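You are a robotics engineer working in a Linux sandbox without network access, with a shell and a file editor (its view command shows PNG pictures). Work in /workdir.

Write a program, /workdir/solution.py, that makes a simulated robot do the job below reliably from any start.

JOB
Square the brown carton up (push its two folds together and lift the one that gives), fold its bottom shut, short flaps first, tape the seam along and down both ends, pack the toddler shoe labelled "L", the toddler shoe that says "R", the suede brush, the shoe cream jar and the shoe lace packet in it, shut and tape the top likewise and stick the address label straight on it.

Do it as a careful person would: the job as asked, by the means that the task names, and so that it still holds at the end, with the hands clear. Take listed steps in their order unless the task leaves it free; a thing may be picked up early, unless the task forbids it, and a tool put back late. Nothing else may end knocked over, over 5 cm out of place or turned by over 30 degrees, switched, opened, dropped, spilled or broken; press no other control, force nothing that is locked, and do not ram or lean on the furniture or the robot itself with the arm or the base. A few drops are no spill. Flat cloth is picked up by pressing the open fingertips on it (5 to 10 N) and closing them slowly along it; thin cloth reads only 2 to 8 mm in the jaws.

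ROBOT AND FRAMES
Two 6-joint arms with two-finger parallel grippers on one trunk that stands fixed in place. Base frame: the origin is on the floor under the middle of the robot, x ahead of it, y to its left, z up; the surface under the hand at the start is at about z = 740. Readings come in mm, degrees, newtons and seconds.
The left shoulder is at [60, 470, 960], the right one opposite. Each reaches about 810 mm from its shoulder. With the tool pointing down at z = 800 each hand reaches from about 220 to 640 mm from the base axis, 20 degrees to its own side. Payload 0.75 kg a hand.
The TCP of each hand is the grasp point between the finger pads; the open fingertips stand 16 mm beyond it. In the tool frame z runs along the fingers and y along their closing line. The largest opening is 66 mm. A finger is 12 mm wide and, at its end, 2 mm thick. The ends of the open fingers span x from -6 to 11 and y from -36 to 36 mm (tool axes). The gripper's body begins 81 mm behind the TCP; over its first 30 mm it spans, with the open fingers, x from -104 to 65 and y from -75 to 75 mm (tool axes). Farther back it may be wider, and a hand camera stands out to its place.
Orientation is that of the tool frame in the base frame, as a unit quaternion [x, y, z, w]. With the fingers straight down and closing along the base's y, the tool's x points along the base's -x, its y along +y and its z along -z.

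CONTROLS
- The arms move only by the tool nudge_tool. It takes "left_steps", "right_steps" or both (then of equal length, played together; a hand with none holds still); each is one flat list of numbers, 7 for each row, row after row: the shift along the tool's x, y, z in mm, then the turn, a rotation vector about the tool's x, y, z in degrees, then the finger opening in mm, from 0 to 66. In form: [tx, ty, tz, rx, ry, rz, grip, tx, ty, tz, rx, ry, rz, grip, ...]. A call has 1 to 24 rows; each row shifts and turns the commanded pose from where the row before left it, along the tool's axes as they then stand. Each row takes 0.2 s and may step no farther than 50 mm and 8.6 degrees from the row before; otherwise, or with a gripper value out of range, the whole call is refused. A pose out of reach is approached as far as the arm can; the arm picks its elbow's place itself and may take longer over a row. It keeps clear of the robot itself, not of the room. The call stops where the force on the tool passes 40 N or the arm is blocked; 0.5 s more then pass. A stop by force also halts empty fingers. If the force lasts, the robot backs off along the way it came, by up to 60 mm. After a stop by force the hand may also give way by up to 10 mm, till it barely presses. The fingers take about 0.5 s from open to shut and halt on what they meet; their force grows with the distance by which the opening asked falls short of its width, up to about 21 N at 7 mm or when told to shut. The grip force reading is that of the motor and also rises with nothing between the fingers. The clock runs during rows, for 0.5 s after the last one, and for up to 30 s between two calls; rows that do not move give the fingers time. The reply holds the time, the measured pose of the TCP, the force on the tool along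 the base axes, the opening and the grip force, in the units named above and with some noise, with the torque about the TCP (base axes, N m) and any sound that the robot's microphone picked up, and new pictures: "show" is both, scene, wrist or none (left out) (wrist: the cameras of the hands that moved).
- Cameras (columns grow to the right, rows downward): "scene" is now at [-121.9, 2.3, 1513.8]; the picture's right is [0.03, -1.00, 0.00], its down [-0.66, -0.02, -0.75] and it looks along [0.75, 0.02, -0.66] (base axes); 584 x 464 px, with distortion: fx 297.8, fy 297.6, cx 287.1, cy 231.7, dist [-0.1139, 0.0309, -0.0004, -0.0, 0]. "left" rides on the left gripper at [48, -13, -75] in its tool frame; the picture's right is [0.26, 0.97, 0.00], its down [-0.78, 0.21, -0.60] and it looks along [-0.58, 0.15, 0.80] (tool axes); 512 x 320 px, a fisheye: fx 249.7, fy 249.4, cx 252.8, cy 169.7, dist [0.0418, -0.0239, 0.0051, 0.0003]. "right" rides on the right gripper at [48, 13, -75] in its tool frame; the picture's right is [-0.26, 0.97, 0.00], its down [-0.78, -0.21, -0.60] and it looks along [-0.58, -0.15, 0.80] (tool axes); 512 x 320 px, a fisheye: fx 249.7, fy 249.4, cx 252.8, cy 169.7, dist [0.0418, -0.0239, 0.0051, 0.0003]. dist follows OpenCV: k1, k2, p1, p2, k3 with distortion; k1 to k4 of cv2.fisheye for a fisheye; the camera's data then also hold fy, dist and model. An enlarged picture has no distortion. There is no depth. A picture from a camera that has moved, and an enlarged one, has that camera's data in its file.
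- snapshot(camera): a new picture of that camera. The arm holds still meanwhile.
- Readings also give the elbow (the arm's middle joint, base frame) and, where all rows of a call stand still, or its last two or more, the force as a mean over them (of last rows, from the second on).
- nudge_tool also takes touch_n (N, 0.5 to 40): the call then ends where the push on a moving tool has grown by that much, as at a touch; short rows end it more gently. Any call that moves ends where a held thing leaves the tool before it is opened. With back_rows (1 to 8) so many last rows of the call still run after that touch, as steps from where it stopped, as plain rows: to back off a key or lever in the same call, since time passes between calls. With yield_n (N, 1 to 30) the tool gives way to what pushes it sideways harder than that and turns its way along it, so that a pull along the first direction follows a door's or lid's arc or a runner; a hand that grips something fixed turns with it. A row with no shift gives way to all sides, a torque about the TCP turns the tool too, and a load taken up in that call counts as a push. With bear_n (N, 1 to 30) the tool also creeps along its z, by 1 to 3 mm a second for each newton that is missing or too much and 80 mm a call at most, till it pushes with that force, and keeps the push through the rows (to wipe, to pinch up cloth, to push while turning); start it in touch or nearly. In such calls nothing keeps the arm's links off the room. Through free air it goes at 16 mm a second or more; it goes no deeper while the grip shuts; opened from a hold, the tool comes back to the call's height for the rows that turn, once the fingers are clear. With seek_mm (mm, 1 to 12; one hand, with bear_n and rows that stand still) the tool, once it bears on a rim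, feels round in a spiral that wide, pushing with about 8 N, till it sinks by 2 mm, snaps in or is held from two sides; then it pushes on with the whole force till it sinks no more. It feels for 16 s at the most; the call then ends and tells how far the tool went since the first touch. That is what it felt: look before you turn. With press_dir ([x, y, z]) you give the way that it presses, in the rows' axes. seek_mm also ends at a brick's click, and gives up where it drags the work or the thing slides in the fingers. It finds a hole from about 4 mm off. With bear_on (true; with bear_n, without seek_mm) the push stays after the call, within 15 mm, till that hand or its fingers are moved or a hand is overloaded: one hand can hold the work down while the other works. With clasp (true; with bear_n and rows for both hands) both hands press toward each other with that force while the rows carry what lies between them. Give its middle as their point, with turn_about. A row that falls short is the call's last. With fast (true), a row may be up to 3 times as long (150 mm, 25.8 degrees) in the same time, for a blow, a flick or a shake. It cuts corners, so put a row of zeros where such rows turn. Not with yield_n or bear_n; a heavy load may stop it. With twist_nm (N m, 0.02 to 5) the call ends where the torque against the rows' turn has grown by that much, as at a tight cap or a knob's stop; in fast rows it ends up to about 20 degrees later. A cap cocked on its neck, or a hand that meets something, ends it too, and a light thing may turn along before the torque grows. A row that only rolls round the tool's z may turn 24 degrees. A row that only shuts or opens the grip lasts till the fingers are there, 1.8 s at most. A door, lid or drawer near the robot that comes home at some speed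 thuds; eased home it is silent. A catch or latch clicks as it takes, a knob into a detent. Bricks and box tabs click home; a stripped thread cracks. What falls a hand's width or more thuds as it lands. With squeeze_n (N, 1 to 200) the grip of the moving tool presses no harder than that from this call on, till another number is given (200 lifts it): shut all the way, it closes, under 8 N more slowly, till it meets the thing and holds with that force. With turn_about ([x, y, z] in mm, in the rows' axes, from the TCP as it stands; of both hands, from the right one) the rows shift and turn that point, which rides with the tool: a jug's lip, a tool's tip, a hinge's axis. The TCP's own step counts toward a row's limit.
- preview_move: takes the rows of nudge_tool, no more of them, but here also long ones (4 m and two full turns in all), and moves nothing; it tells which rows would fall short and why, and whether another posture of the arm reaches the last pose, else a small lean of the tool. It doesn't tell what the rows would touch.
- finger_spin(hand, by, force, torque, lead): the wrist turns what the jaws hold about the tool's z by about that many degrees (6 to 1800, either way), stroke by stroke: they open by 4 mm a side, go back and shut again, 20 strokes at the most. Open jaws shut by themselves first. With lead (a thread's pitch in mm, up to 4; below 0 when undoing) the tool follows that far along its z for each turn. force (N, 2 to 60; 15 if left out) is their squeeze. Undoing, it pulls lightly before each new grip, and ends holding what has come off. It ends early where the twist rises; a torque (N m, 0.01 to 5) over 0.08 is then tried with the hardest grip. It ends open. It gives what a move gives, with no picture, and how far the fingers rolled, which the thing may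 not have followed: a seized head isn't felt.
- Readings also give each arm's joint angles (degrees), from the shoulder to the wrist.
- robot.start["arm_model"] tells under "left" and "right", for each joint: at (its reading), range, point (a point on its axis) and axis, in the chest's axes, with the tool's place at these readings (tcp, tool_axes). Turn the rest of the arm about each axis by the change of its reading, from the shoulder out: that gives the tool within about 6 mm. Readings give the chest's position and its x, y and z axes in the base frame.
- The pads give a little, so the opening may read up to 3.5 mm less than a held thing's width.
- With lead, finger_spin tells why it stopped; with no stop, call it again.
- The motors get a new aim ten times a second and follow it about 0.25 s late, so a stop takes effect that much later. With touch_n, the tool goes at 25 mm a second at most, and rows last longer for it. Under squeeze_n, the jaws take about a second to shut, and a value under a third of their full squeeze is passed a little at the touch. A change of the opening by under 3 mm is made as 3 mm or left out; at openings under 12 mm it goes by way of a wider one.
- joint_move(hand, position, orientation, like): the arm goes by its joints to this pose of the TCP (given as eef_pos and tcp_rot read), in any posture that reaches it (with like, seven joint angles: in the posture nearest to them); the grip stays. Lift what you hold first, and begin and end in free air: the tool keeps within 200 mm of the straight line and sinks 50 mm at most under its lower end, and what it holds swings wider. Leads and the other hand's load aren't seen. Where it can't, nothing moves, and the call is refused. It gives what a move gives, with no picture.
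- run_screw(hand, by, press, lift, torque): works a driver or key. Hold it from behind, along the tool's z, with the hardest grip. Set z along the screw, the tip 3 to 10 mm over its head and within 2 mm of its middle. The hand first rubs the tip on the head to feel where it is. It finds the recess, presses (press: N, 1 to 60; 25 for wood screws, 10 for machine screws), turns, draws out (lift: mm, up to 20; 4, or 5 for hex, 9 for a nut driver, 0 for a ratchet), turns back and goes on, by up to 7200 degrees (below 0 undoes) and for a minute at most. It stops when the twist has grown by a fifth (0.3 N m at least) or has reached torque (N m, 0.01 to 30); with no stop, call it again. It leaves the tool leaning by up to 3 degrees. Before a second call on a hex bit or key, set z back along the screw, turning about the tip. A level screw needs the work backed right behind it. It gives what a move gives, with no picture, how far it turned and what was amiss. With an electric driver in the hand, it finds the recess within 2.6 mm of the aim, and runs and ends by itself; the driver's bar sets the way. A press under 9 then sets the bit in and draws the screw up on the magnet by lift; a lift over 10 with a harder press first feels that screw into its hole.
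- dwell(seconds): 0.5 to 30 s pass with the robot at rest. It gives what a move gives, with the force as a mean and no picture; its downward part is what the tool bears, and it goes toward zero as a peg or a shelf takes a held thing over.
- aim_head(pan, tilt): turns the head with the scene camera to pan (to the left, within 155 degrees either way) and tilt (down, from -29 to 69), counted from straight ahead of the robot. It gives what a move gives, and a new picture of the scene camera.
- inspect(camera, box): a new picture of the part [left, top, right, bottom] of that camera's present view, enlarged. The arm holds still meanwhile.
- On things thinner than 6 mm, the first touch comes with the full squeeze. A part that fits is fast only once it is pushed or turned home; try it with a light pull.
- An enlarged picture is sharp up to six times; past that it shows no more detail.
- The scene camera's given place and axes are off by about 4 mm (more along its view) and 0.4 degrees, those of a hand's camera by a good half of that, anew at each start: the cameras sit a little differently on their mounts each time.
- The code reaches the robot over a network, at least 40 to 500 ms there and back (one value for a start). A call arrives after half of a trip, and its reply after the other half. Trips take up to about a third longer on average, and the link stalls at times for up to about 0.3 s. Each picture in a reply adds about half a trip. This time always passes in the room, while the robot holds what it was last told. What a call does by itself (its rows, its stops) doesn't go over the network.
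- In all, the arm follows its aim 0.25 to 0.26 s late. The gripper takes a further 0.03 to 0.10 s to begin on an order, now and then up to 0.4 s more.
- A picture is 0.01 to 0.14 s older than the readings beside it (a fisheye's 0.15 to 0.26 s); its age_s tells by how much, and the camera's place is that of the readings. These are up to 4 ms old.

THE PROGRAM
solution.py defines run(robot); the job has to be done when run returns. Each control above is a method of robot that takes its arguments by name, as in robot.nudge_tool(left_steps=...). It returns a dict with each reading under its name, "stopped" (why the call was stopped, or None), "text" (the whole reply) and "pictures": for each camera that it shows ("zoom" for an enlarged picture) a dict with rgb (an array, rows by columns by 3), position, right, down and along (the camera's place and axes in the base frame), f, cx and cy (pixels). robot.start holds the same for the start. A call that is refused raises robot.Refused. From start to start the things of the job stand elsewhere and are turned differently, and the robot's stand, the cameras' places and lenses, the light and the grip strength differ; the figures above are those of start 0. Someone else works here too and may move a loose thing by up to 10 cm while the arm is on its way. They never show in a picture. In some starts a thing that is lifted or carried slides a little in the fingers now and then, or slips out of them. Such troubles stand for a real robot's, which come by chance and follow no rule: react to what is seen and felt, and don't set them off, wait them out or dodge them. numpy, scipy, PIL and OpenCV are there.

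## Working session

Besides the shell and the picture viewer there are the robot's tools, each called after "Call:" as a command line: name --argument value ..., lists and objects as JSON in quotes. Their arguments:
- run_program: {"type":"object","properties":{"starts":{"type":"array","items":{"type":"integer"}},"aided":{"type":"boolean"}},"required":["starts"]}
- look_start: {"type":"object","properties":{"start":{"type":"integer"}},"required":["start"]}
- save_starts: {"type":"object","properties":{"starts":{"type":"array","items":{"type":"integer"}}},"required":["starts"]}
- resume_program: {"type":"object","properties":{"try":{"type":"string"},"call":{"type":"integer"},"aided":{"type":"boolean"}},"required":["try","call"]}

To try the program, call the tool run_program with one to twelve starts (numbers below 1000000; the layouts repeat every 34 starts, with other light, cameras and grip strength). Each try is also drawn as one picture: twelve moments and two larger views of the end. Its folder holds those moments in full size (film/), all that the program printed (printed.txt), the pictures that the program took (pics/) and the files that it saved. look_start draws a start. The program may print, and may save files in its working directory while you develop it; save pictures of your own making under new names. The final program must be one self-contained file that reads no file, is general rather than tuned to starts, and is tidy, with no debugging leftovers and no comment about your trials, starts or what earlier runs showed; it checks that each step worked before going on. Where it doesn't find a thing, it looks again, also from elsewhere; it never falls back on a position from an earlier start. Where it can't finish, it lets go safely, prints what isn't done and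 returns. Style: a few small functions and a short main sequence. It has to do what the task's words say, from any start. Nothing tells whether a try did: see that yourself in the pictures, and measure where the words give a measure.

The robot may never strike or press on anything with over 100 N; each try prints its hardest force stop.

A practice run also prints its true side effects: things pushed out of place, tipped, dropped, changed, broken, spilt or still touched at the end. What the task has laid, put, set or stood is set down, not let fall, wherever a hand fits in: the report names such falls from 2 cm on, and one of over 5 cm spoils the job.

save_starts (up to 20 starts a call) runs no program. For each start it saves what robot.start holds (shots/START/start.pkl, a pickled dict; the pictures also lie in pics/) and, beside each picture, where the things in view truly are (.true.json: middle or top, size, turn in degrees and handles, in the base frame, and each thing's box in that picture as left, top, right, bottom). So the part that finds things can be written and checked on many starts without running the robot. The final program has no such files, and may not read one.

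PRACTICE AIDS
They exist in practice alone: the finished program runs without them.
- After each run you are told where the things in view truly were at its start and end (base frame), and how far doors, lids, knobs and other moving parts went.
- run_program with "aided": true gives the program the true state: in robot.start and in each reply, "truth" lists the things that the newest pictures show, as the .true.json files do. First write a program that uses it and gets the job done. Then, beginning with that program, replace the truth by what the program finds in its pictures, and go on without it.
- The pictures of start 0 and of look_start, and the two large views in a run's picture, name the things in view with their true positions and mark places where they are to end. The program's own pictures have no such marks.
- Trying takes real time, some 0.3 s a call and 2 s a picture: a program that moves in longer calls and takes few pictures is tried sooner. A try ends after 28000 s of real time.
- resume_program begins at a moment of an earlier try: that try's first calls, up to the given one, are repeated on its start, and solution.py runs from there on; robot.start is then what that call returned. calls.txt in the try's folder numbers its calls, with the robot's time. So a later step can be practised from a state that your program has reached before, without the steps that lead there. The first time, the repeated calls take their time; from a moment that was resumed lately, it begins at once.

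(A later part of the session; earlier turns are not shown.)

```bash
cd /workdir && cat src/c_view.py src/e_things.py src/f_carton.py
```

```text
# ---------------------------------------------------------------- pictures

class View:
    """A picture with its camera's model."""

    def __init__(self, picture):
        self.rgb = np.ascontiguousarray(picture['rgb'])
        self.f, self.c = vec(picture['f'], picture.get('fy', picture['f'])), vec(picture['cx'], picture['cy'])
        self.fisheye, self.dist = picture.get('model') == 'fisheye', vec(*picture.get('dist', np.zeros(5)))
        axes = Rotation.from_matrix(np.c_[picture['right'], picture['down'], picture['along']]).as_matrix()
        self.pose = self.given = pose(picture['position'], axes)
        self.hidden = np.zeros(self.rgb.shape[:2], np.uint8)

    def hide(self, points):
        """Marks what lies behind the hull of these points as not seen."""
        points = points[at(inv(self.pose), points)[:, 2] > 5]
        if len(points) > 2:
            cv2.fillConvexPoly(self.hidden, cv2.convexHull(self.project(points).clip(-9999, 9999).astype(np.int32)), 1)

    def sample(self, image, pixels):
        """The image's values at these pixels; NaN where it shows nothing of the scene."""
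        u, v = np.moveaxis(pixels, -1, 0)
        seen = map_coordinates(self.hidden, [v, u], order=0, cval=1) == 0
        return np.where(seen, map_coordinates(image, [v, u], order=1), np.nan)

    def project(self, points):
        p, k = at(inv(self.pose), np.atleast_2d(points)), self.dist
        if self.fisheye:
            r = np.hypot(p[:, 0], p[:, 1]) + 1e-9
            a = np.arctan2(r, p[:, 2])
            xy = p[:, :2] * (a * np.polyval([*k[3::-1], 1], np.minimum(a, 1.5) ** 2) / r)[:, None]
        else:
            x, y = (p[:, :2] / np.maximum(p[:, 2:], 1e-3)).T
            r2 = np.minimum(x * x + y * y, 4)
            g = np.polyval([k[4], k[1], k[0], 1], r2)
            xy = np.c_[x * g + 2 * k[2] * x * y + k[3] * (r2 + 2 * x * x), y * g + k[2] * (r2 + 2 * y * y) + 2 * k[3] * x * y]
        return xy * self.f + self.c

    def flat(self, image, frame, xs, ys):
        """An image of this view as it falls on the xy plane of frame: rows follow xs and columns ys."""
        gx, gy = np.meshgrid(xs, ys, indexing='ij')
        u, v = self.project(at(frame, np.c_[gx.ravel(), gy.ravel(), np.zeros(gx.size)])).astype(np.float32).T
        return cv2.remap(image, u.reshape(gx.shape), v.reshape(gx.shape), cv2.INTER_LINEAR)

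    def colour(self, hues, saturation, value, ramp=1e-3):
        """Where the hue (-60 to 300) lies in that range and saturation and value (0 to 1) are at least those."""
        h, s, v = cv2.split(cv2.cvtColor(cv2.GaussianBlur(self.rgb, (0, 0), 0.7).astype(np.float32) / 255, cv2.COLOR_RGB2HSV))
        h = (h + 60) % 360 - 60
        return np.clip((s - saturation) / ramp, 0, 1) * ((h >= hues[0]) & (h <= hues[1]) & (v >= value))


def likely_places(view, image, shape, window, yaws, step=4):
    """Poses within the window (x from, to, y from, to) where the image fills the shape's outline and not a ring round it, best first."""
    body = np.vstack(shape)
    level = move_by(z=TABLE + (body[:, 2].min() + body[:, 2].max()) / 2)
    eye = at(inv(level), view.pose[:3, 3]) - (np.mean(window[:2]), np.mean(window[2:]), 0)
    far = np.linalg.norm(body[:, :2], axis=1).max()
    ring = max(3, int(far / 7 / step))
    n = int((far + np.ptp(body[:, 2])) / step) + ring
    xs, ys = (np.arange(low - n * step, high + n * step, step) for low, high in (window[:2], window[2:]))
    plan = view.flat(np.where(view.hidden, 0, image - 0.2).astype(np.float32), level, xs, ys)
    found = []
    for yaw in yaws:
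        inside = np.zeros((2 * n + 1, 2 * n + 1), np.float32)
        for part in shape:
            rays = at(inv(level) @ spot(0, 0, yaw), part) - eye
            shadow = eye - rays * eye[2] / rays[:, 2:]
            cv2.fillConvexPoly(inside, cv2.convexHull((16 * (shadow[:, 1::-1] / step + n)).astype(np.int32)), 1, shift=4)
        round_it = cv2.dilate(inside, None, iterations=ring) - inside
        score = cv2.matchTemplate(plan, inside / inside.sum() - round_it / round_it.sum(), cv2.TM_CCORR)
        for _ in range(4):
            i, j = np.unravel_index(score.argmax(), score.shape)
            found.append((float(score[i, j]), spot(xs[i + n], ys[j + n], yaw)))
            cv2.circle(score, (int(j), int(i)), int(far / step), -1, -1)
    places = []
    for score, t in sorted(found, key=lambda f: -f[0]):
        if all(gap(t, other) > 0.7 * far for _, other in places):
            places.append((score, t))
    return places


def find_edges(view, image, points, outer, reach, least, either=False):
    """Searches from the points toward the outer points and back, within reach mm, for where the image falls off most, or changes either way.

    Gives the pixels found, the directions across the edge, and which of the points have an edge."""
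    pixels = view.project(points)
    across = view.project(outer[0]) - pixels
    along = view.project(outer[1]) - pixels
    normal = along[:, ::-1] * (1, -1) / np.linalg.norm(along, axis=1, keepdims=True)
    normal *= np.sign((normal * across).sum(1, keepdims=True))
    reach = np.maximum(reach * view.f[0] / np.linalg.norm(points - view.pose[:3, 3], axis=1), 1.5)[:, None]
    s = np.arange(-reach.max() - 2, reach.max() + 2.1, 0.5)
    profile = view.sample(image, pixels[:, None] + s[:, None] * normal[:, None])
    s, fall = s[2:-2], np.nan_to_num(profile[:, :-4] - profile[:, 4:])
    fall = abs(fall) if either else fall
    peak = (fall * np.clip(1 - 0.5 * (s / reach) ** 2, 0, None) * (abs(s) <= reach)).argmax(1)
    best = fall[np.arange(len(peak)), peak]
    weight = np.clip(fall - 0.6 * best[:, None], 0, None) * (abs(s - s[peak][:, None]) < 2.2) + 1e-9
    return pixels + normal * ((weight * s).sum(1) / weight.sum(1))[:, None], normal, best > least


def misfit(view, points, edges):
    pixels, normal, found = edges
    return ((view.project(points) - pixels) * normal).sum(1)[found]


def improve(residual, z, noise, rounds=3):
    """Robust least squares from z on, for parameters that are scaled to be about 0 +- 1 beforehand."""
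    for _ in range(rounds):
        r = residual(z)
        slope = np.array([(residual(z + 0.01 * d) - r) / 0.01 for d in np.eye(len(z))]).reshape(len(z), -1)
        weighted = slope / (noise ** 2 + 2 * r ** 2)
        z = z - np.linalg.solve(weighted @ slope.T + np.eye(len(z)), weighted @ r + z)
    return z


# ---------------------------------------------------------------- finding the loose things

def prism(outline, *heights):
    return np.array([(x, y, z) for x, y in outline for z in heights], float)


def circle(x, y, r):
    return [(x + r * cos(a), y + r * sin(a)) for a in range(0, 360, 15)]


def oblong(length, width, x=0, y=0):
    return list(product((x - length / 2, x + length / 2), (y - width / 2, y + width / 2)))


SOLE = [(x, s * y) for x, y in ((-63, 3), (-59, 11), (-49, 18), (-34, 21), (24, 26), (44, 23), (59, 16), (64, 3)) for s in (1, -1)]
UPPER_OF_SHOE = [(x, s * y, z) for x, y, z in ((-67, 5, 42), (-62, 13, 37), (-36, 20, 34), (9, 15, 45), (39, 23, 27), (61, 7, 28)) for s in (1, -1)]
SHAPES = {'shoe': [np.vstack([prism(SOLE, 1, 12), UPPER_OF_SHOE])],
          'brush': [np.vstack([prism(oblong(94, 33), 14, 27), prism(oblong(86, 26), 4)])],
          'jar': [prism(circle(0, 0, 26), 1, 38)],
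          'packet': [prism(oblong(75, 40), 0, 22)],
          'gun': [prism(circle(37, 9, 55), 5, 52), prism(oblong(125, 19, -89.5, -17), 12, 45)],
          'label': [prism(oblong(114, 76), 75)]}


def stands_out(view, near):
    """How much each pixel differs from the grey table round that place: 0 for the table or a shadow, 1 for a thing."""
    rgb = cv2.GaussianBlur(view.rgb, (0, 0), 0.6).astype(np.float32) + 8
    round_it = view.project(np.c_[near[:2] + shell((-130, -130, 0), (130, 130, 0), 12)[:, :2], np.full(1058, TABLE)])
    samples = np.array([view.sample(rgb[..., c], round_it) for c in range(3)]).T
    samples = samples[np.isfinite(samples[:, 0])]
    if len(samples) < 20:
        return np.zeros(rgb.shape[:2], np.float32)
    vivid = np.ptp(samples, axis=1) / samples.max(1) + samples.max(1) / 400
    ratio = rgb / np.median(samples[vivid <= np.percentile(vivid, 40)], axis=0).astype(np.float32)
    return np.tanh(1.6 * np.ptp(ratio, axis=2) + 0.7 * np.clip(ratio.mean(2) - 1.5, 0, None))


def silhouette(view, points, step=7):
    """Points along the outline that this convex body shows, with the way out and the way along at each."""
    eye, middle = view.pose[:3, 3], points.mean(0)
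    rays = at(inv(pose(eye, Rotation.align_vectors([middle - eye], [UP])[0].as_matrix())), points)
    hull = points[cv2.convexHull((1000 * rays[:, :2] / rays[:, 2:]).astype(np.float32), returnPoints=False)[:, 0]]
    rows = [(a + (b - a) * s, (b - a) / size(b - a)) for a, b in zip(hull, np.roll(hull, -1, 0))
            for n in [1 + int(size(b - a) / step)] for s in (np.arange(n) + 0.5) / n]
    on, along = np.array(rows).transpose(1, 0, 2)
    return on, (on + 0.05 * (on - middle), on + along)


def fit_outlines(view, parts, placed, z, reaches, step=7):
    """The pose placed(z) at which the outlines of the parts, (body, image), lie on the images' edges, and the share of them that does."""
    scale = view.f[0] / gap(view.pose, placed(z))
    for reach in reaches:
        outlines = [silhouette(view, at(placed(z), body), step) for body, _ in parts]
        edges = [find_edges(view, image, on, outer, reach, 0.18) for (_, image), (on, outer) in zip(parts, outlines)]
        own = [at(inv(placed(z)), on) for on, _ in outlines]
        residual = lambda z: np.concatenate([misfit(view, at(placed(z), p), e) for p, e in zip(own, edges)])
        z = improve(residual, z, scale * reach / 2.5, rounds=2)
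    seen = sum(np.isfinite(view.sample(parts[0][1], view.project(on))).sum() for on, _ in outlines)
    return placed(z), (np.abs(residual(z)) < 2.5 * scale).sum() / max(seen, 0.6 * sum(map(len, own)))


def fit_shape(view, image, shape, guess):
    placed = lambda z: guess @ move_by(*z[:2] * 25) @ turn(UP, z[2] * 15)
    return fit_outlines(view, [(body, image) for body in shape], placed, np.zeros(3), (12, 7, 4, 3))


def likeness(view, kind, near):
    """How much each pixel looks like a part of that kind of thing, and an image whose edges are its outline."""
    if kind == 'label':
        white, scale = cv2.GaussianBlur(view.rgb.min(2).astype(np.float32) / 255, (0, 0), 0.6), view.f[0] / size(near - view.pose[:3, 3])
        plain = cv2.morphologyEx(white, cv2.MORPH_CLOSE, np.ones((1 + 2 * int(4 * scale),) * 2))
        whitest = np.clip(1 - (cv2.dilate(plain, np.ones((1 + 2 * int(22 * scale),) * 2)) - plain) / 0.07, 0, 1)
        ink = np.tanh(cv2.GaussianBlur(plain - white, (0, 0), 4 * scale) / 0.04)
        return whitest * np.clip(2 * plain, 0, 1) + ink * np.clip(3 * plain - 1, 0, 1) / 2, 5 * plain
    apart = stands_out(view, near)
    red, teal = view.colour((-30, 17), 0.25, 0.1), view.colour((120, 220), 0.2, 0.1)
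    if kind == 'gun':
        return np.maximum(view.colour((-30, 45), 0.25, 0.2), 0.6 * apart), apart + view.rgb[..., 0] / 255
    return {'jar': teal, 'packet': red}.get(kind, apart * (1 - red) * (1 - teal)), apart


def hollowness(view, shoe):
    """How much darker a shoe is in its opening than round its middle."""
    red = lambda low, high: np.nanmedian(np.r_[128, view.sample(view.rgb[..., 0] + 5.0, view.project(at(shoe, shell(low, high, 4))))])
    return max(0, 1 - red((-42, -5, 37), (-10, 5, 38)) / red((8, -14, 30), (44, 14, 31)))


def find(view, kind, window):
    """What looks like things of that kind in the window, as (sureness, pose), the surest first."""
    like, edges = likeness(view, kind, vec(np.mean(window[:2]), np.mean(window[2:]), TABLE))
    yaws = {'jar': [0], 'gun': range(-60, 49, 6), 'label': range(-45, 46, 5)}.get(kind, range(0, 360 if kind == 'shoe' else 180, 12))
    found = []
    for fill, guess in likely_places(view, like, SHAPES[kind], window, yaws)[:5]:
        fits = [fit_shape(view, edges, SHAPES[kind], guess @ turn(UP, a)) for a in ((0, 180) if kind == 'shoe' else (0,))]
        place, share = max(fits, key=lambda f: hollowness(view, f[0]))
        found.append((fill * share * (2 * hollowness(view, place) ** 2 if kind == 'shoe' else 1), place))
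    found.sort(key=lambda f: -f[0])
    return [f for n, f in enumerate(found) if all(gap(f[1], other) > 45 for _, other in found[:n])]


def find_placard(view):
    """The foot of the leaflet that stands at the back of the table."""
    foot = [prism([(0, -215), (0, 215), (130, 250), (130, -250)], 0)]
    return likely_places(view, stands_out(view, vec(500, 380, TABLE)), foot, (560, 860, -200, 260), range(-20, 21, 2), 5)[0][1]


# ---------------------------------------------------------------- the carton

LYING = move_by(z=88.5) @ turn(LEFT, -90)
ON_FLAPS, UPRIGHT, LID = 137, 52, 54
FAR, NEAR, STARTED = 270, 90, 42


def hinge(wall, angle):
    """The frame of an upper flap, x out of its outer face and z along it; a wall is named by the way it faces."""
    return turn(UP, wall) @ pose((120, 0, 47) if wall % 180 else (85, 0, 50.5)) @ turn(LEFT, -angle)


def on_flap(wall, angle, up, along=0, off=5):
    return at(hinge(wall, angle), (off, along, up))


def panels(frame, upper, lower, shear=0):
    """Each wall with its two flaps, as boxes; the frame is the carton's middle, with x across the seam and y along it."""
    parts = []
    for wall, high, low in zip((0, 90, 180, 270), upper, lower):
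        out, half, length = (120, 85, 82.5) if wall % 180 else (85, 120, 86.4)
        pivot = move_by(y=120 * sin(wall))
        side = frame @ (pivot @ turn(UP, shear) @ inv(pivot) if wall % 180 else pose(85 * cos(wall) * vec(cos(shear) - 1, sin(shear), 0)))
        parts.append(box(side @ turn(UP, wall), (out, -half - 2, -50.5), (out + 3.5, half + 2, 50.5)))
        for flap in (hinge(wall, high), turn(UP, wall) @ turn(AHEAD, 180) @ turn(UP, -wall) @ hinge(wall, low)):
            parts.append(box(side @ flap, (0, 2.8 - half, 0), (3.5, half - 2.8, length)))
    return parts


def corners(boxes, step=999):
    return np.vstack([at(frame, shell(-half, half, step)) for frame, half in boxes])


def flaps(right=0, near=0, left=0, far=0):
    return vec(left, near, right, far)


SHUT, LOOSE = flaps(90, 90, 90, 90), flaps(47, 85, 47, 85)


def cardness(view):
    return cv2.GaussianBlur(view.colour((18, 52), 0.18, 0.1, 0.2), (0, 0), 0.8)


def covered(eye, points, boxes, beyond=-5):
    """Which of the points, carried that far along their rays, lie behind one of the boxes."""
    frames, halves = map(np.array, zip(*boxes))
    start = ((eye - frames[:, None, :3, 3]) @ frames[:, :3, :3])
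    far = np.linalg.norm(points - eye, axis=1)
    ray = ((points - eye) / far[:, None]) @ frames[:, :3, :3] + 1e-9
    ends = np.sort([(s * (halves[:, None] - 0.3) - start) / ray for s in (1, -1)], axis=0)
    return ((ends[0].max(2) < ends[1].min(2)) & (ends[0].max(2) < far + beyond)).any(0)


def free_edges(view, boxes, depth):
    """The points in sight on the panels' outlines that have nothing within depth behind them, those beside them, and their panels."""
    outlines = [silhouette(view, corners([part]), 10) for part in boxes]
    on, out, along = (np.vstack(part) for part in zip(*((on, *outer) for on, outer in outlines)))
    owner, eye = np.repeat(range(len(boxes)), [len(on) for on, _ in outlines]), view.pose[:3, 3]
    across = np.cross(along - on, on - eye)
    across *= np.sign((across * (out - on)).sum(1, keepdims=True)) / np.linalg.norm(across, axis=1, keepdims=True)
    free = ~covered(eye, on, boxes) & ~covered(eye, on + 4 * across, boxes, depth) & np.isfinite(view.sample(view.hidden * 1.0, view.project(on)))
    return on[free], (out[free], along[free]), owner[free]


class Carton:
    """Where the squared carton is on the table, which way up, and how its walls and flaps stand."""

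    def __init__(self, place, attitude, upper, lower):
        self.place, self.attitude, self.upper, self.lower = place, attitude, upper, lower
        self.shear, self.bend = -1.0, np.zeros(4)

    @property
    def frame(self):
        return self.place @ self.attitude

    def boxes(self, z=np.zeros(8)):
        frame = self.place @ move_by(*z[:2] * 20) @ turn(UP, z[2] * 8) @ self.attitude
        return panels(frame, self.upper + self.bend + 3 * z[4:], self.lower, self.shear + 3 * z[3])

    def solid(self):
        """Its panels and the room between them, with a margin."""
        return self.boxes() + [box(self.frame, (-94, -129, -54 - 86 * cos(max(self.lower))), (94, 129, 54 + 86 * cos(max(self.upper))))]

    def match(self, view, image, reach, depth):
        """Moves it so that its free edges lie on those of the image, and gives the share of them that do."""
        boxes = self.boxes()
        on, outer, owner = free_edges(view, boxes, depth)
        own = np.einsum('nij,nj->ni', np.array([inv(frame) for frame, _ in boxes])[owner], np.c_[on, np.ones(len(on))])
        edges = find_edges(view, image, on, outer, reach, 0.1, either=depth < 99)
        residual = lambda z: misfit(view, np.einsum('nij,nj->ni', np.array([f for f, _ in self.boxes(z)])[owner, :3], own), edges)
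        scale = view.f[0] / gap(view.pose, self.frame)
        z = improve(residual, np.zeros(8), scale * reach / 1.5, rounds=2)
        share = (np.abs(residual(z)) < 2.5 * scale).sum() / max(len(on), 40)
        self.place = self.place @ move_by(*z[:2] * 20) @ turn(UP, z[2] * 8)
        self.shear, self.bend = self.shear + 3 * z[3], self.bend + 3 * z[4:]
        return share

    def fitted(self, view, brown, light, start, jog):
        """A copy that is fitted to the view from near that place on, with how well its edges agree: 1 at best."""
        fit = copy(self)
        fit.place, fit.shear, fit.bend = start @ move_by(*jog[:2]) @ turn(UP, jog[2]), self.shear + jog[3], np.zeros(4)
        for reach in (16, 12, 8):
            fit.match(view, brown, reach, 999)
        inner = [fit.match(view, light, reach, 12) for reach in (8, 5, 3, 2)][-1]
        fit.agreement = (inner + copy(fit).match(view, brown, 4, 999)) / 2
        return fit

    def find(self, view, reach):
        """The carton as the view shows it, within reach of where it was."""
        brown, (x, y) = cardness(view), self.place[:2, 3]
        light = np.log(cv2.GaussianBlur(view.rgb[..., 0] + np.float32(25), (0, 0), 1)) + brown / 2
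        shape = [at(inv(self.place), corners([part])) for part in self.boxes()]
        turns = yaw_of(self.place) + np.arange(-reach // 12, reach // 12 + 1) * 3
        likely = likely_places(view, brown, shape, (x - reach, x + reach, y - reach, y + reach), turns, 5)[0][1]
        fits, jogs = [], np.vstack([np.zeros((2, 4)), np.random.default_rng(0).normal(0, (10, 10, 5, 5), (10, 4))])
        for n, jog in enumerate(jogs):
            if all(fit.agreement < 0.88 - 0.03 * n for fit in fits):
                fits.append(self.fitted(view, brown, light, self.place if n % 2 else likely, jog))
        return max(fits, key=lambda fit: fit.agreement)
```

```bash
cd /workdir && cat src/g_fold.py src/j_plan.py
```

```text
# ---------------------------------------------------------------- squaring the carton and standing it up

FOLD_HIGH = 10.5


def both(poses):
    return {hand: poses(side) for hand, side in SIDE.items()}


def on_flat(flat, side, h):
    tip = at(flat, (0, 180 * side - 85, 11 + h))
    return point(tip, bearing(tip - shoulder(side)), 80)


def slide_flat(rig, flat, goal):
    """Draws the flat carton over the table under two fingertips."""
    way = densely([flat, goal], 2 + int(gap(flat, goal) / 30))
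    for hand, side in SIDE.items():
        rig.go(hand, [on_flat(flat, side, 70)] + [on_flat(f, side, 0) for f in way], grip=0)
    unmoved(rig)
    rig.move(**both(lambda s: on_flat(flat, s, 15)))
    rig.settle(*SIDE)
    rig.move(speed=45, rest=1, **{hand: [arm.pushing(on_flat(f, arm.side, 0), -5 * UP) for f in way] for hand, arm in rig.arms.items()})
    rig.move(**both(lambda s: on_flat(goal, s, 90)))


def at_left_fold(flat, a, out=0):
    """The left fingertips against the fold, and then up the wall and leaning back as it is raised by a."""
    share = np.interp(a, (44, 84), (0, 1))
    return flat @ point((-10, 121 + out - 30 * share * cos(a) + 2 * share, 30 * share), -90, 66 - 18 * share, -90)


def at_right_fold(flat, a, out=0):
    """The open right hand with its lower fingertip on the fold, the wall raised by a."""
    tip = (-10, -118 - 170 * cos(a) - 5.5 * sin(a) - out, max(168 * sin(a) - 4, FOLD_HIGH))
    return flat @ point(tip, 90 - 40 * sin(a), 74 - 19 * sin(a), 90 - 40 * sin(a)) @ move_by(y=30)


def on_tube(flat, h=0):
    return flat @ point((0, 20, 177 + h), -60, 64)


def opened(rig, flat, a):
    """Whether the tube is seen to stand open by a; if it has not given, the flat carton is lifted as a whole."""
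    tube = Carton(flat, move_by(0, -85 * cos(a), 3.5 + 85 * sin(a)) @ turn(LEFT, -90), flaps(), flaps())
    tube.shear = a - 90
    return tube.find(carton_view(rig, tube), 24).agreement > 0.62


def lift_fold(rig, flat, higher):
    """Pushes the two folds together and lifts the right one; the right hand ends on the corner, pressing the tube down.

    The fold only gives if the fingertip meets it between its two layers, so both hands first feel for the table."""
    left, right, inward, flat = rig.left, rig.right, flat[:3, 1], flat @ move_by(y=9)
    angles = [0, 4, 8, 12, 16] + list(range(24, 89, 8)) + [90]
    landing = lambda h: {'left': raised(at_left_fold(flat, 0), h), 'right': raised(at_right_fold(flat, 0, 28), h - FOLD_HIGH)}
    rig.go('left', [landing(80)['left']] + [at_left_fold(flat, a) for a in angles], grip=0)
    rig.go('right', [landing(90)['right']] + [at_right_fold(flat, a) for a in angles], grip=60)
    unmoved(rig)
    rig.move(**landing(15))
    rig.settle(*SIDE)
    rig.move(speed=35, rest=1, **landing(-3))
    low, high = (arm.tcp[2, 3] - arm.aim[2, 3] - 3.5 + h for arm, h in ((left, 0), (right, higher)))
    rig.move(left=landing(low)['left'], right=[raised(at_right_fold(flat, 0, out), high) for out in (26, -7)], speed=25, rest=1)
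    squeeze = inward * np.interp(angles, (10, 24, 48), (20, 7, 1.5))[:, None]
    stop = [left.pushing(raised(at_left_fold(flat, a), low), -f) for a, f in zip(angles, squeeze)]
    arc = [right.pushing(raised(at_right_fold(flat, a), high * cos(a)), f) for a, f in zip(angles, squeeze)]
    rig.move(left=stop[:7], right=arc[:7], speed=30)
    if not opened(rig, flat, angles[6]):
        rig.move(left=[stop[5], at_left_fold(flat, 0, 3)], right=[arc[5], at_right_fold(flat, 8), at_right_fold(flat, 0, 15)], speed=50)
        raise Trouble('the folds do not give')
    rig.move(left=stop[7:], right=arc[7:], speed=70)
    corner = raised(at_right_fold(flat, 90), -8)
    rig.move(right=[corner, right.pushing(corner, -12 * UP, (0, 30, 16))], speed=30, rest=1)
    rig.move(left=[at_left_fold(flat, 90, 20), raised(at_left_fold(flat, 90, 70), 120)])


def take_over(rig, flat):
    """The left hand presses the tube down and frees the right one."""
    rig.go('left', [on_tube(flat, 70), on_tube(flat)], grip=0)
    rig.move(left=on_tube(flat, 14))
    rig.settle('left')
    rig.move(left=rig.left.pushing(on_tube(flat), -16 * UP), speed=30, rest=1)
    rig.move(right=[raised(at_right_fold(flat, 90, 12), 10), raised(at_right_fold(flat, 90, 110), 40)], speed=80)


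def lying_short(flat, side):
    """The way of a fingertip that folds a short bottom flap of the lying tube."""
    def finger(a):
        tip = on_flap(90 * side, a, np.interp(a, (30, 105), (66, 60)), side * np.interp(a, (15, 85), (-10, 25)), 6)
        return flat @ point(at(LYING, tip), -side * np.interp(a, (0, 105), (80, 56)), np.interp(a, (15, 85), (28, 17)), -30 * side)
    return [shifted(finger(-15), flat[:3, 1] * 40 * side + UP * 50)] + [finger(a) for a in range(-15, 106, 10)]


def fold_lying(rig, flat, hand):
    way = lying_short(flat, SIDE[hand])
    rig.go(hand, way, grip=0)
    rig.move(**{hand: way[1]})
    rig.settle(hand)
    rig.move(speed=55, rest=8, **{hand: way[2:]})
    rig.move(**{hand: [way[8], way[4], way[2], shifted(way[2], flat[:3, 1] * 60 * SIDE[hand] + UP * 140)]})


PINCH = point((86.75, -20, 95), -90, 65)


def raising(flat, goal):
    """The carton's poses from lying to standing on its top flaps, a little over the goal."""
    way = []
    for s in np.linspace(0, 1, 13):
        tipped = blend(flat, goal, s ** 1.5) @ turn(LEFT, -90 * max(0, 1 - 1.2 * s))
        lowest = at(tipped, shell((-88.5, -123, -ON_FLAPS), (88.5, 123, 0), 999))[:, 2].min()
        way.append(raised(tipped, TABLE + min(200 * s, 20) - lowest))
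    return way


def before_flap(flat):
    pinch = flat @ LYING @ PINCH
    return [raised(back(pinch, 72), 70), raised(back(pinch, 72), 5), raised(back(pinch, 58), 5)]


def stand_up(rig, flat, goal):
    """Pinches the upper long flap and stands the tube on its top flaps, bottom up."""
    way = [t @ PINCH for t in raising(flat, goal)]
    rig.park('right')
    rig.go('left', before_flap(flat) + way, grip=40)
    unmoved(rig)
    rig.move(left=before_flap(flat))
    rig.settle('left')
    rig.move(left=way[0])
    rig.settle('left')
    expect(1 < rig.jaws('left', 0) < 8, 'the long flap is not in the fingers')
    rig.move(left=way[1:], speed=100)
    rig.settle('left')
    rig.move(left=raised(goal, -4) @ PINCH, speed=40, rest=2)
    rig.jaws('left', 30)
    rig.move(left=[back(rig.left.aim, 80), shifted(back(rig.left.aim, 80), vec(0, 150, 30))])


# ---------------------------------------------------------------- shutting the flaps that point up

def on_short(work, side, a):
    """The right fingertip on the far short flap, the left one on the near flap."""
    tip = on_flap(NEAR if side > 0 else FAR, a, np.interp(a, (60, 120), (66, 58)), -40 * side)
    lean = (-60, np.interp(a, (35, 110), (45, 58)), -90) if side > 0 else (-10, np.interp(a, (35, 110), (56, 68)))
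    return work @ point(tip, *lean)


def sink_shorts(rig, work, start):
    """Folds both short flaps at once, so that the carton stays put, and well past level, so that they spring back less."""
    angles = np.linspace(start - 18, 124, 14)
    for hand, side in SIDE.items():
        rig.go(hand, [raised(back(on_short(work, side, angles[0]), 30), 20)] + [on_short(work, side, a) for a in angles], grip=0)
    unmoved(rig)
    rig.move(**both(lambda s: on_short(work, s, angles[0])))
    rig.settle(*SIDE)
    rig.move(speed=50, rest=15, **both(lambda s: [on_short(work, s, a) for a in angles]))
    rig.move(speed=90, **both(lambda s: [back(on_short(work, s, 100), 25), back(on_short(work, s, 60), 60)]))
    rig.move(**both(lambda s: shifted(rig.arms['left' if s > 0 else 'right'].aim, 110 * s * work[:3, 0] + 20 * UP)))


def wedge(work, s, h, lean=0):
    return work @ move_by(-15, s, 47 + h) @ turn(AHEAD, -lean) @ point((0, 0, 0), 180, 75)


def on_long_edge(work, side, a, press=14):
    """A finger's flank on the edge of a long flap."""
    tip = on_flap(90 - 90 * side, a, 86.4, 82 if side < 0 else 45, 2) + UP * (8 - press)
    lean = (25, np.interp(a, (15, 55, 95), (10, 24, 40))) if side < 0 else (190, np.interp(a, (15, 90), (10, 22)), 180)
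    return back(work @ point(tip, *lean), -20)


def fold_right_long(rig, work):
    """The left hand's open fingers hold both short flaps down till the right long flap is over them."""
    edge = lambda a, press=14: on_long_edge(work, -1, a, press)
    way = [wedge(work, 90, 150, 30), wedge(work, 10, 60, 14), wedge(work, 0, 15)]
    rig.go('right', [raised(back(edge(0), 90), 50), edge(0, -15)] + [edge(a) for a in range(0, 96, 10)], grip=0)
    rig.go('left', way + [wedge(work, 0, -35)], grip=66)
    unmoved(rig)
    rig.move(left=way)
    rig.settle('left')
    rig.move(left=wedge(work, 0, -34), speed=35)
    rig.move(right=edge(0, -15))
    rig.settle('right')
    rig.move(right=[edge(a) for a in (0, 5, 10, 15, 22, 30, 38, 45)], speed=35)
    rig.jaws('left', 20)
    rig.move(left=way[::-1] + [shifted(way[0], work[:3, 0] * 200)])
    rig.move(right=[edge(a) for a in range(55, 96, 10)], speed=45, rest=5)
    rig.move(right=[edge(70, -10), edge(50, -30), edge(50, -55)])


def fold_left_long(rig, work):
    """Folds the left long flap down beside the right one; the left hand stays on both."""
    hold = lambda a, h=0: work @ point(on_flap(180, a, 58, 45) + UP * h, 25, 45)
    edge = lambda a, press=14: on_long_edge(work, 1, a, press)
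    rig.go('left', [raised(back(edge(0), 90), 50), edge(0, -15)] + [edge(a) for a in range(0, 91, 10)], grip=0)
    rig.go('right', [hold(40, 45), hold(90, -10)], grip=0)
    unmoved(rig)
    rig.move(left=edge(0, -15), right=hold(40, 15))
    rig.settle(*SIDE)
    rig.move(right=[hold(a) for a in range(40, 91, 10)] + [hold(90, -10)], speed=45)
    rig.move(left=[edge(a) for a in (0, 5, 10, 15, 22, 30, 38, 45, 60, 75, 90)], speed=35, rest=1)
    away = back(raised(rig.right.aim, 40), 60)
    rig.move(right=[away, shifted(away, vec(-20, -120, 20))])


def turned(work, goal, a):
    """The line between the two hands, on the way of turning the carton over."""
    middle = blend(work, pose((*goal[:2, 3], work[2, 3]), goal[:3, :3]), np.interp(a, (20, 140), (0, 1)))
    return raised(middle, np.interp(a, (0, 12, 40, 140, 168, 180), (0, 45, 72, 72, 30, -9)) - 28)


def clasp(line, side, a=0, out=0):
    """A hand against a long wall, the left one rolled by a."""
    if side < 0:
        return line @ point((-88.5 - out, 0, 12), 0, 28)
    return line @ turn(AHEAD, a) @ point((88.5 + out, 0, 0), 180, np.interp(a, (0, 90, 180), (17, 0, -13)), 180)


def carry(rig, way):
    """Clasps the carton between the open left hand and the right fingertips, and takes it along the way: (line, roll)."""
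    hands = lambda n, out, h=0: both(lambda s: raised(clasp(way[n][0], s, way[n][1], out), h))
    for hand, side in SIDE.items():
        path = [hands(0, 50, 130)[hand], hands(0, 25)[hand]] + [clasp(line, side, a) for line, a in way]
        rig.go(hand, path, grip=66 * (side > 0))
    unmoved(rig)
    rig.move(**hands(0, 20))
    rig.settle(*SIDE)
    rig.move(speed=25, rest=1, **hands(0, -12))
    rig.move(speed=70, spin=30, **both(lambda s: [clasp(line, s, a, -12) for line, a in way[1:-1]]))
    rig.move(speed=30, rest=1, **hands(-1, -12))
    rig.move(speed=40, **hands(-1, 25, 4))
    rig.move(**hands(-1, 60, 180))


def turning(work, goal):
    """The left hand rolls the carton over, against the right fingertips as a pivot."""
    way = [(turned(work, goal, a), a) for a in (0, 4, 8, 12, *range(20, 165, 10), 168, 174, 180)]
    return way + [(raised(way[-1][0], -20), 180)]


def moving(work, goal):
    """The left hand is rolled over for the upright carton, so that it clears the table."""
    h, roll = (-5, 0) if work[2, 3] > TABLE + 2 * UPRIGHT else (28, 180)
    way = [raised(t, 16) for t in densely([work, goal], 2 + int(gap(work, goal) / 25))]
    return [(raised(t, h), roll) for t in [work] + way + [raised(goal, -6)]]


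# ---------------------------------------------------------------- where to work

USUAL = spot(375, -10, 62)


def clear_of_things(rig, points):
    return distance(points, sum(rig.blocks.values(), [STAND]))


def ease(rig, hand, path, width=0, hold=pose(), cargo=(), least=0):
    """The least room that this way of the hand, or of the cargo it holds, has to joint limits (degrees) and to things (mm)."""
    points = np.vstack([at(hold, hand_points(width)), np.reshape(cargo, (-1, 3))])
    return min(room(SIDE[hand], [t @ hold for t in path]), clear_of_things(rig, np.vstack([at(t, points) for t in path])) - least)


def shutting_eases(rig, work):
    """The room for each of the tightest moves that shut and tape the carton where it stands."""
    yield clear_of_things(rig, corners(panels(work, flaps(), flaps(-8, -8, -8, -8)), 25)) - 10
    yield 2 * room(-1, [gun_at(work, *key) @ on_gun() for key in FAR_END + FAR_CORNER]) - 28
    for keys in (NEAR_CORNER + NEAR_END + CUT, [OVER_FAR_END] + FAR_END + FAR_CORNER + [(0, 0, 12)]):
        yield ease(rig, 'right', [gun_at(work, *key) for key in keys], 22, on_gun(), GUN_POINTS, -4)
    for hand, side in SIDE.items():
        yield ease(rig, hand, [on_short(work, side, a) for a in (30, 70, 124)])
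        yield ease(rig, hand, [on_long_edge(work, side, a) for a in (0, 45, 90)])
    yield ease(rig, 'left', [wedge(work, 10, 60, 14), wedge(work, 0, -35)], 66)


def packing_eases(rig, work):
    for name in set(WANTED['left']) - set(rig.packed):
        yield room(1, lowering(work, kind_of(name), *slot(kind_of(name), rig.packed), 0)) + 2


def turning_eases(rig, high, low):
    for hand, side in SIDE.items():
        way = [raised(clasp(turned(high, low, a), side, a, 25 * (a % 180 == 0)), -20 * (a == 180)) for a in range(0, 181, 20)]
        yield ease(rig, hand, way, 66 * (side > 0), least=-8 * (side > 0))
    yield from shutting_eases(rig, low)
    yield from packing_eases(rig, low)


def lying_eases(rig, flat, work):
    """The room for each of the moves that square the flat carton and stand it up at the place."""
    yield clear_of_things(rig, corners([flat_box(flat), box(flat, (-137, -124, 0), (137, 124, 177))], 25)) - 5
    yield ease(rig, 'left', [at_left_fold(flat, a, 10) for a in (0, 64, 90)], least=-6)
    yield ease(rig, 'right', [at_right_fold(flat, a, 18 * (a == 0) - 5) for a in range(0, 89, 22)], 60, least=-2)
    for hand, side in SIDE.items():
        yield ease(rig, hand, lying_short(flat, side)[::3] + lying_short(flat, side)[-1:], least=-5)
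    yield ease(rig, 'left', [on_tube(flat)])
    yield ease(rig, 'left', before_flap(flat), 40)
    yield ease(rig, 'left', raising(flat, work), 0, PINCH, shell((-88, -123, -137), (88, 123, 0), 45))


def best_place(places, eases):
    """The place whose least ease, less its cost, is greatest; places are (cost, pose)."""
    best, top = None, -np.inf
    for cost, place in sorted(places, key=lambda p: p[0]):
        merit = 15 - cost
        for value in eases(place) if merit > top else ():
            merit = min(merit, value - cost)
            if merit <= top:
                break
        if merit > top:
            best, top = place, merit
    return best


def choose_work_place(rig, height, usual, eases):
    places = [(abs(x - usual[0]) / 15 + abs(y - usual[1]) / 30 + abs(yaw - yaw_of(USUAL)) / 3, spot(x, y, yaw, height))
              for x, y, yaw in product(range(345, 416, 10), range(-55, 126, 15), range(46, 71, 4))]
    with rig.without('carton'):
        return best_place(places, eases)


def choose_flat_place(rig, flat, work):
    """Where to square the carton: where it lies if there is room enough."""
    places = [(0, flat)] + [(9 + abs(x - 400) / 40 + abs(dy) / 30 + abs(yaw - yaw_of(flat)) / 10, spot(x, flat[1, 3] + dy, yaw))
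                            for x, dy, yaw in product(range(370, 491, 15), range(-60, 41, 10), range(-10, 21, 5))]
    with rig.without('carton'):
        return best_place(places, lambda place: lying_eases(rig, place, work))
```

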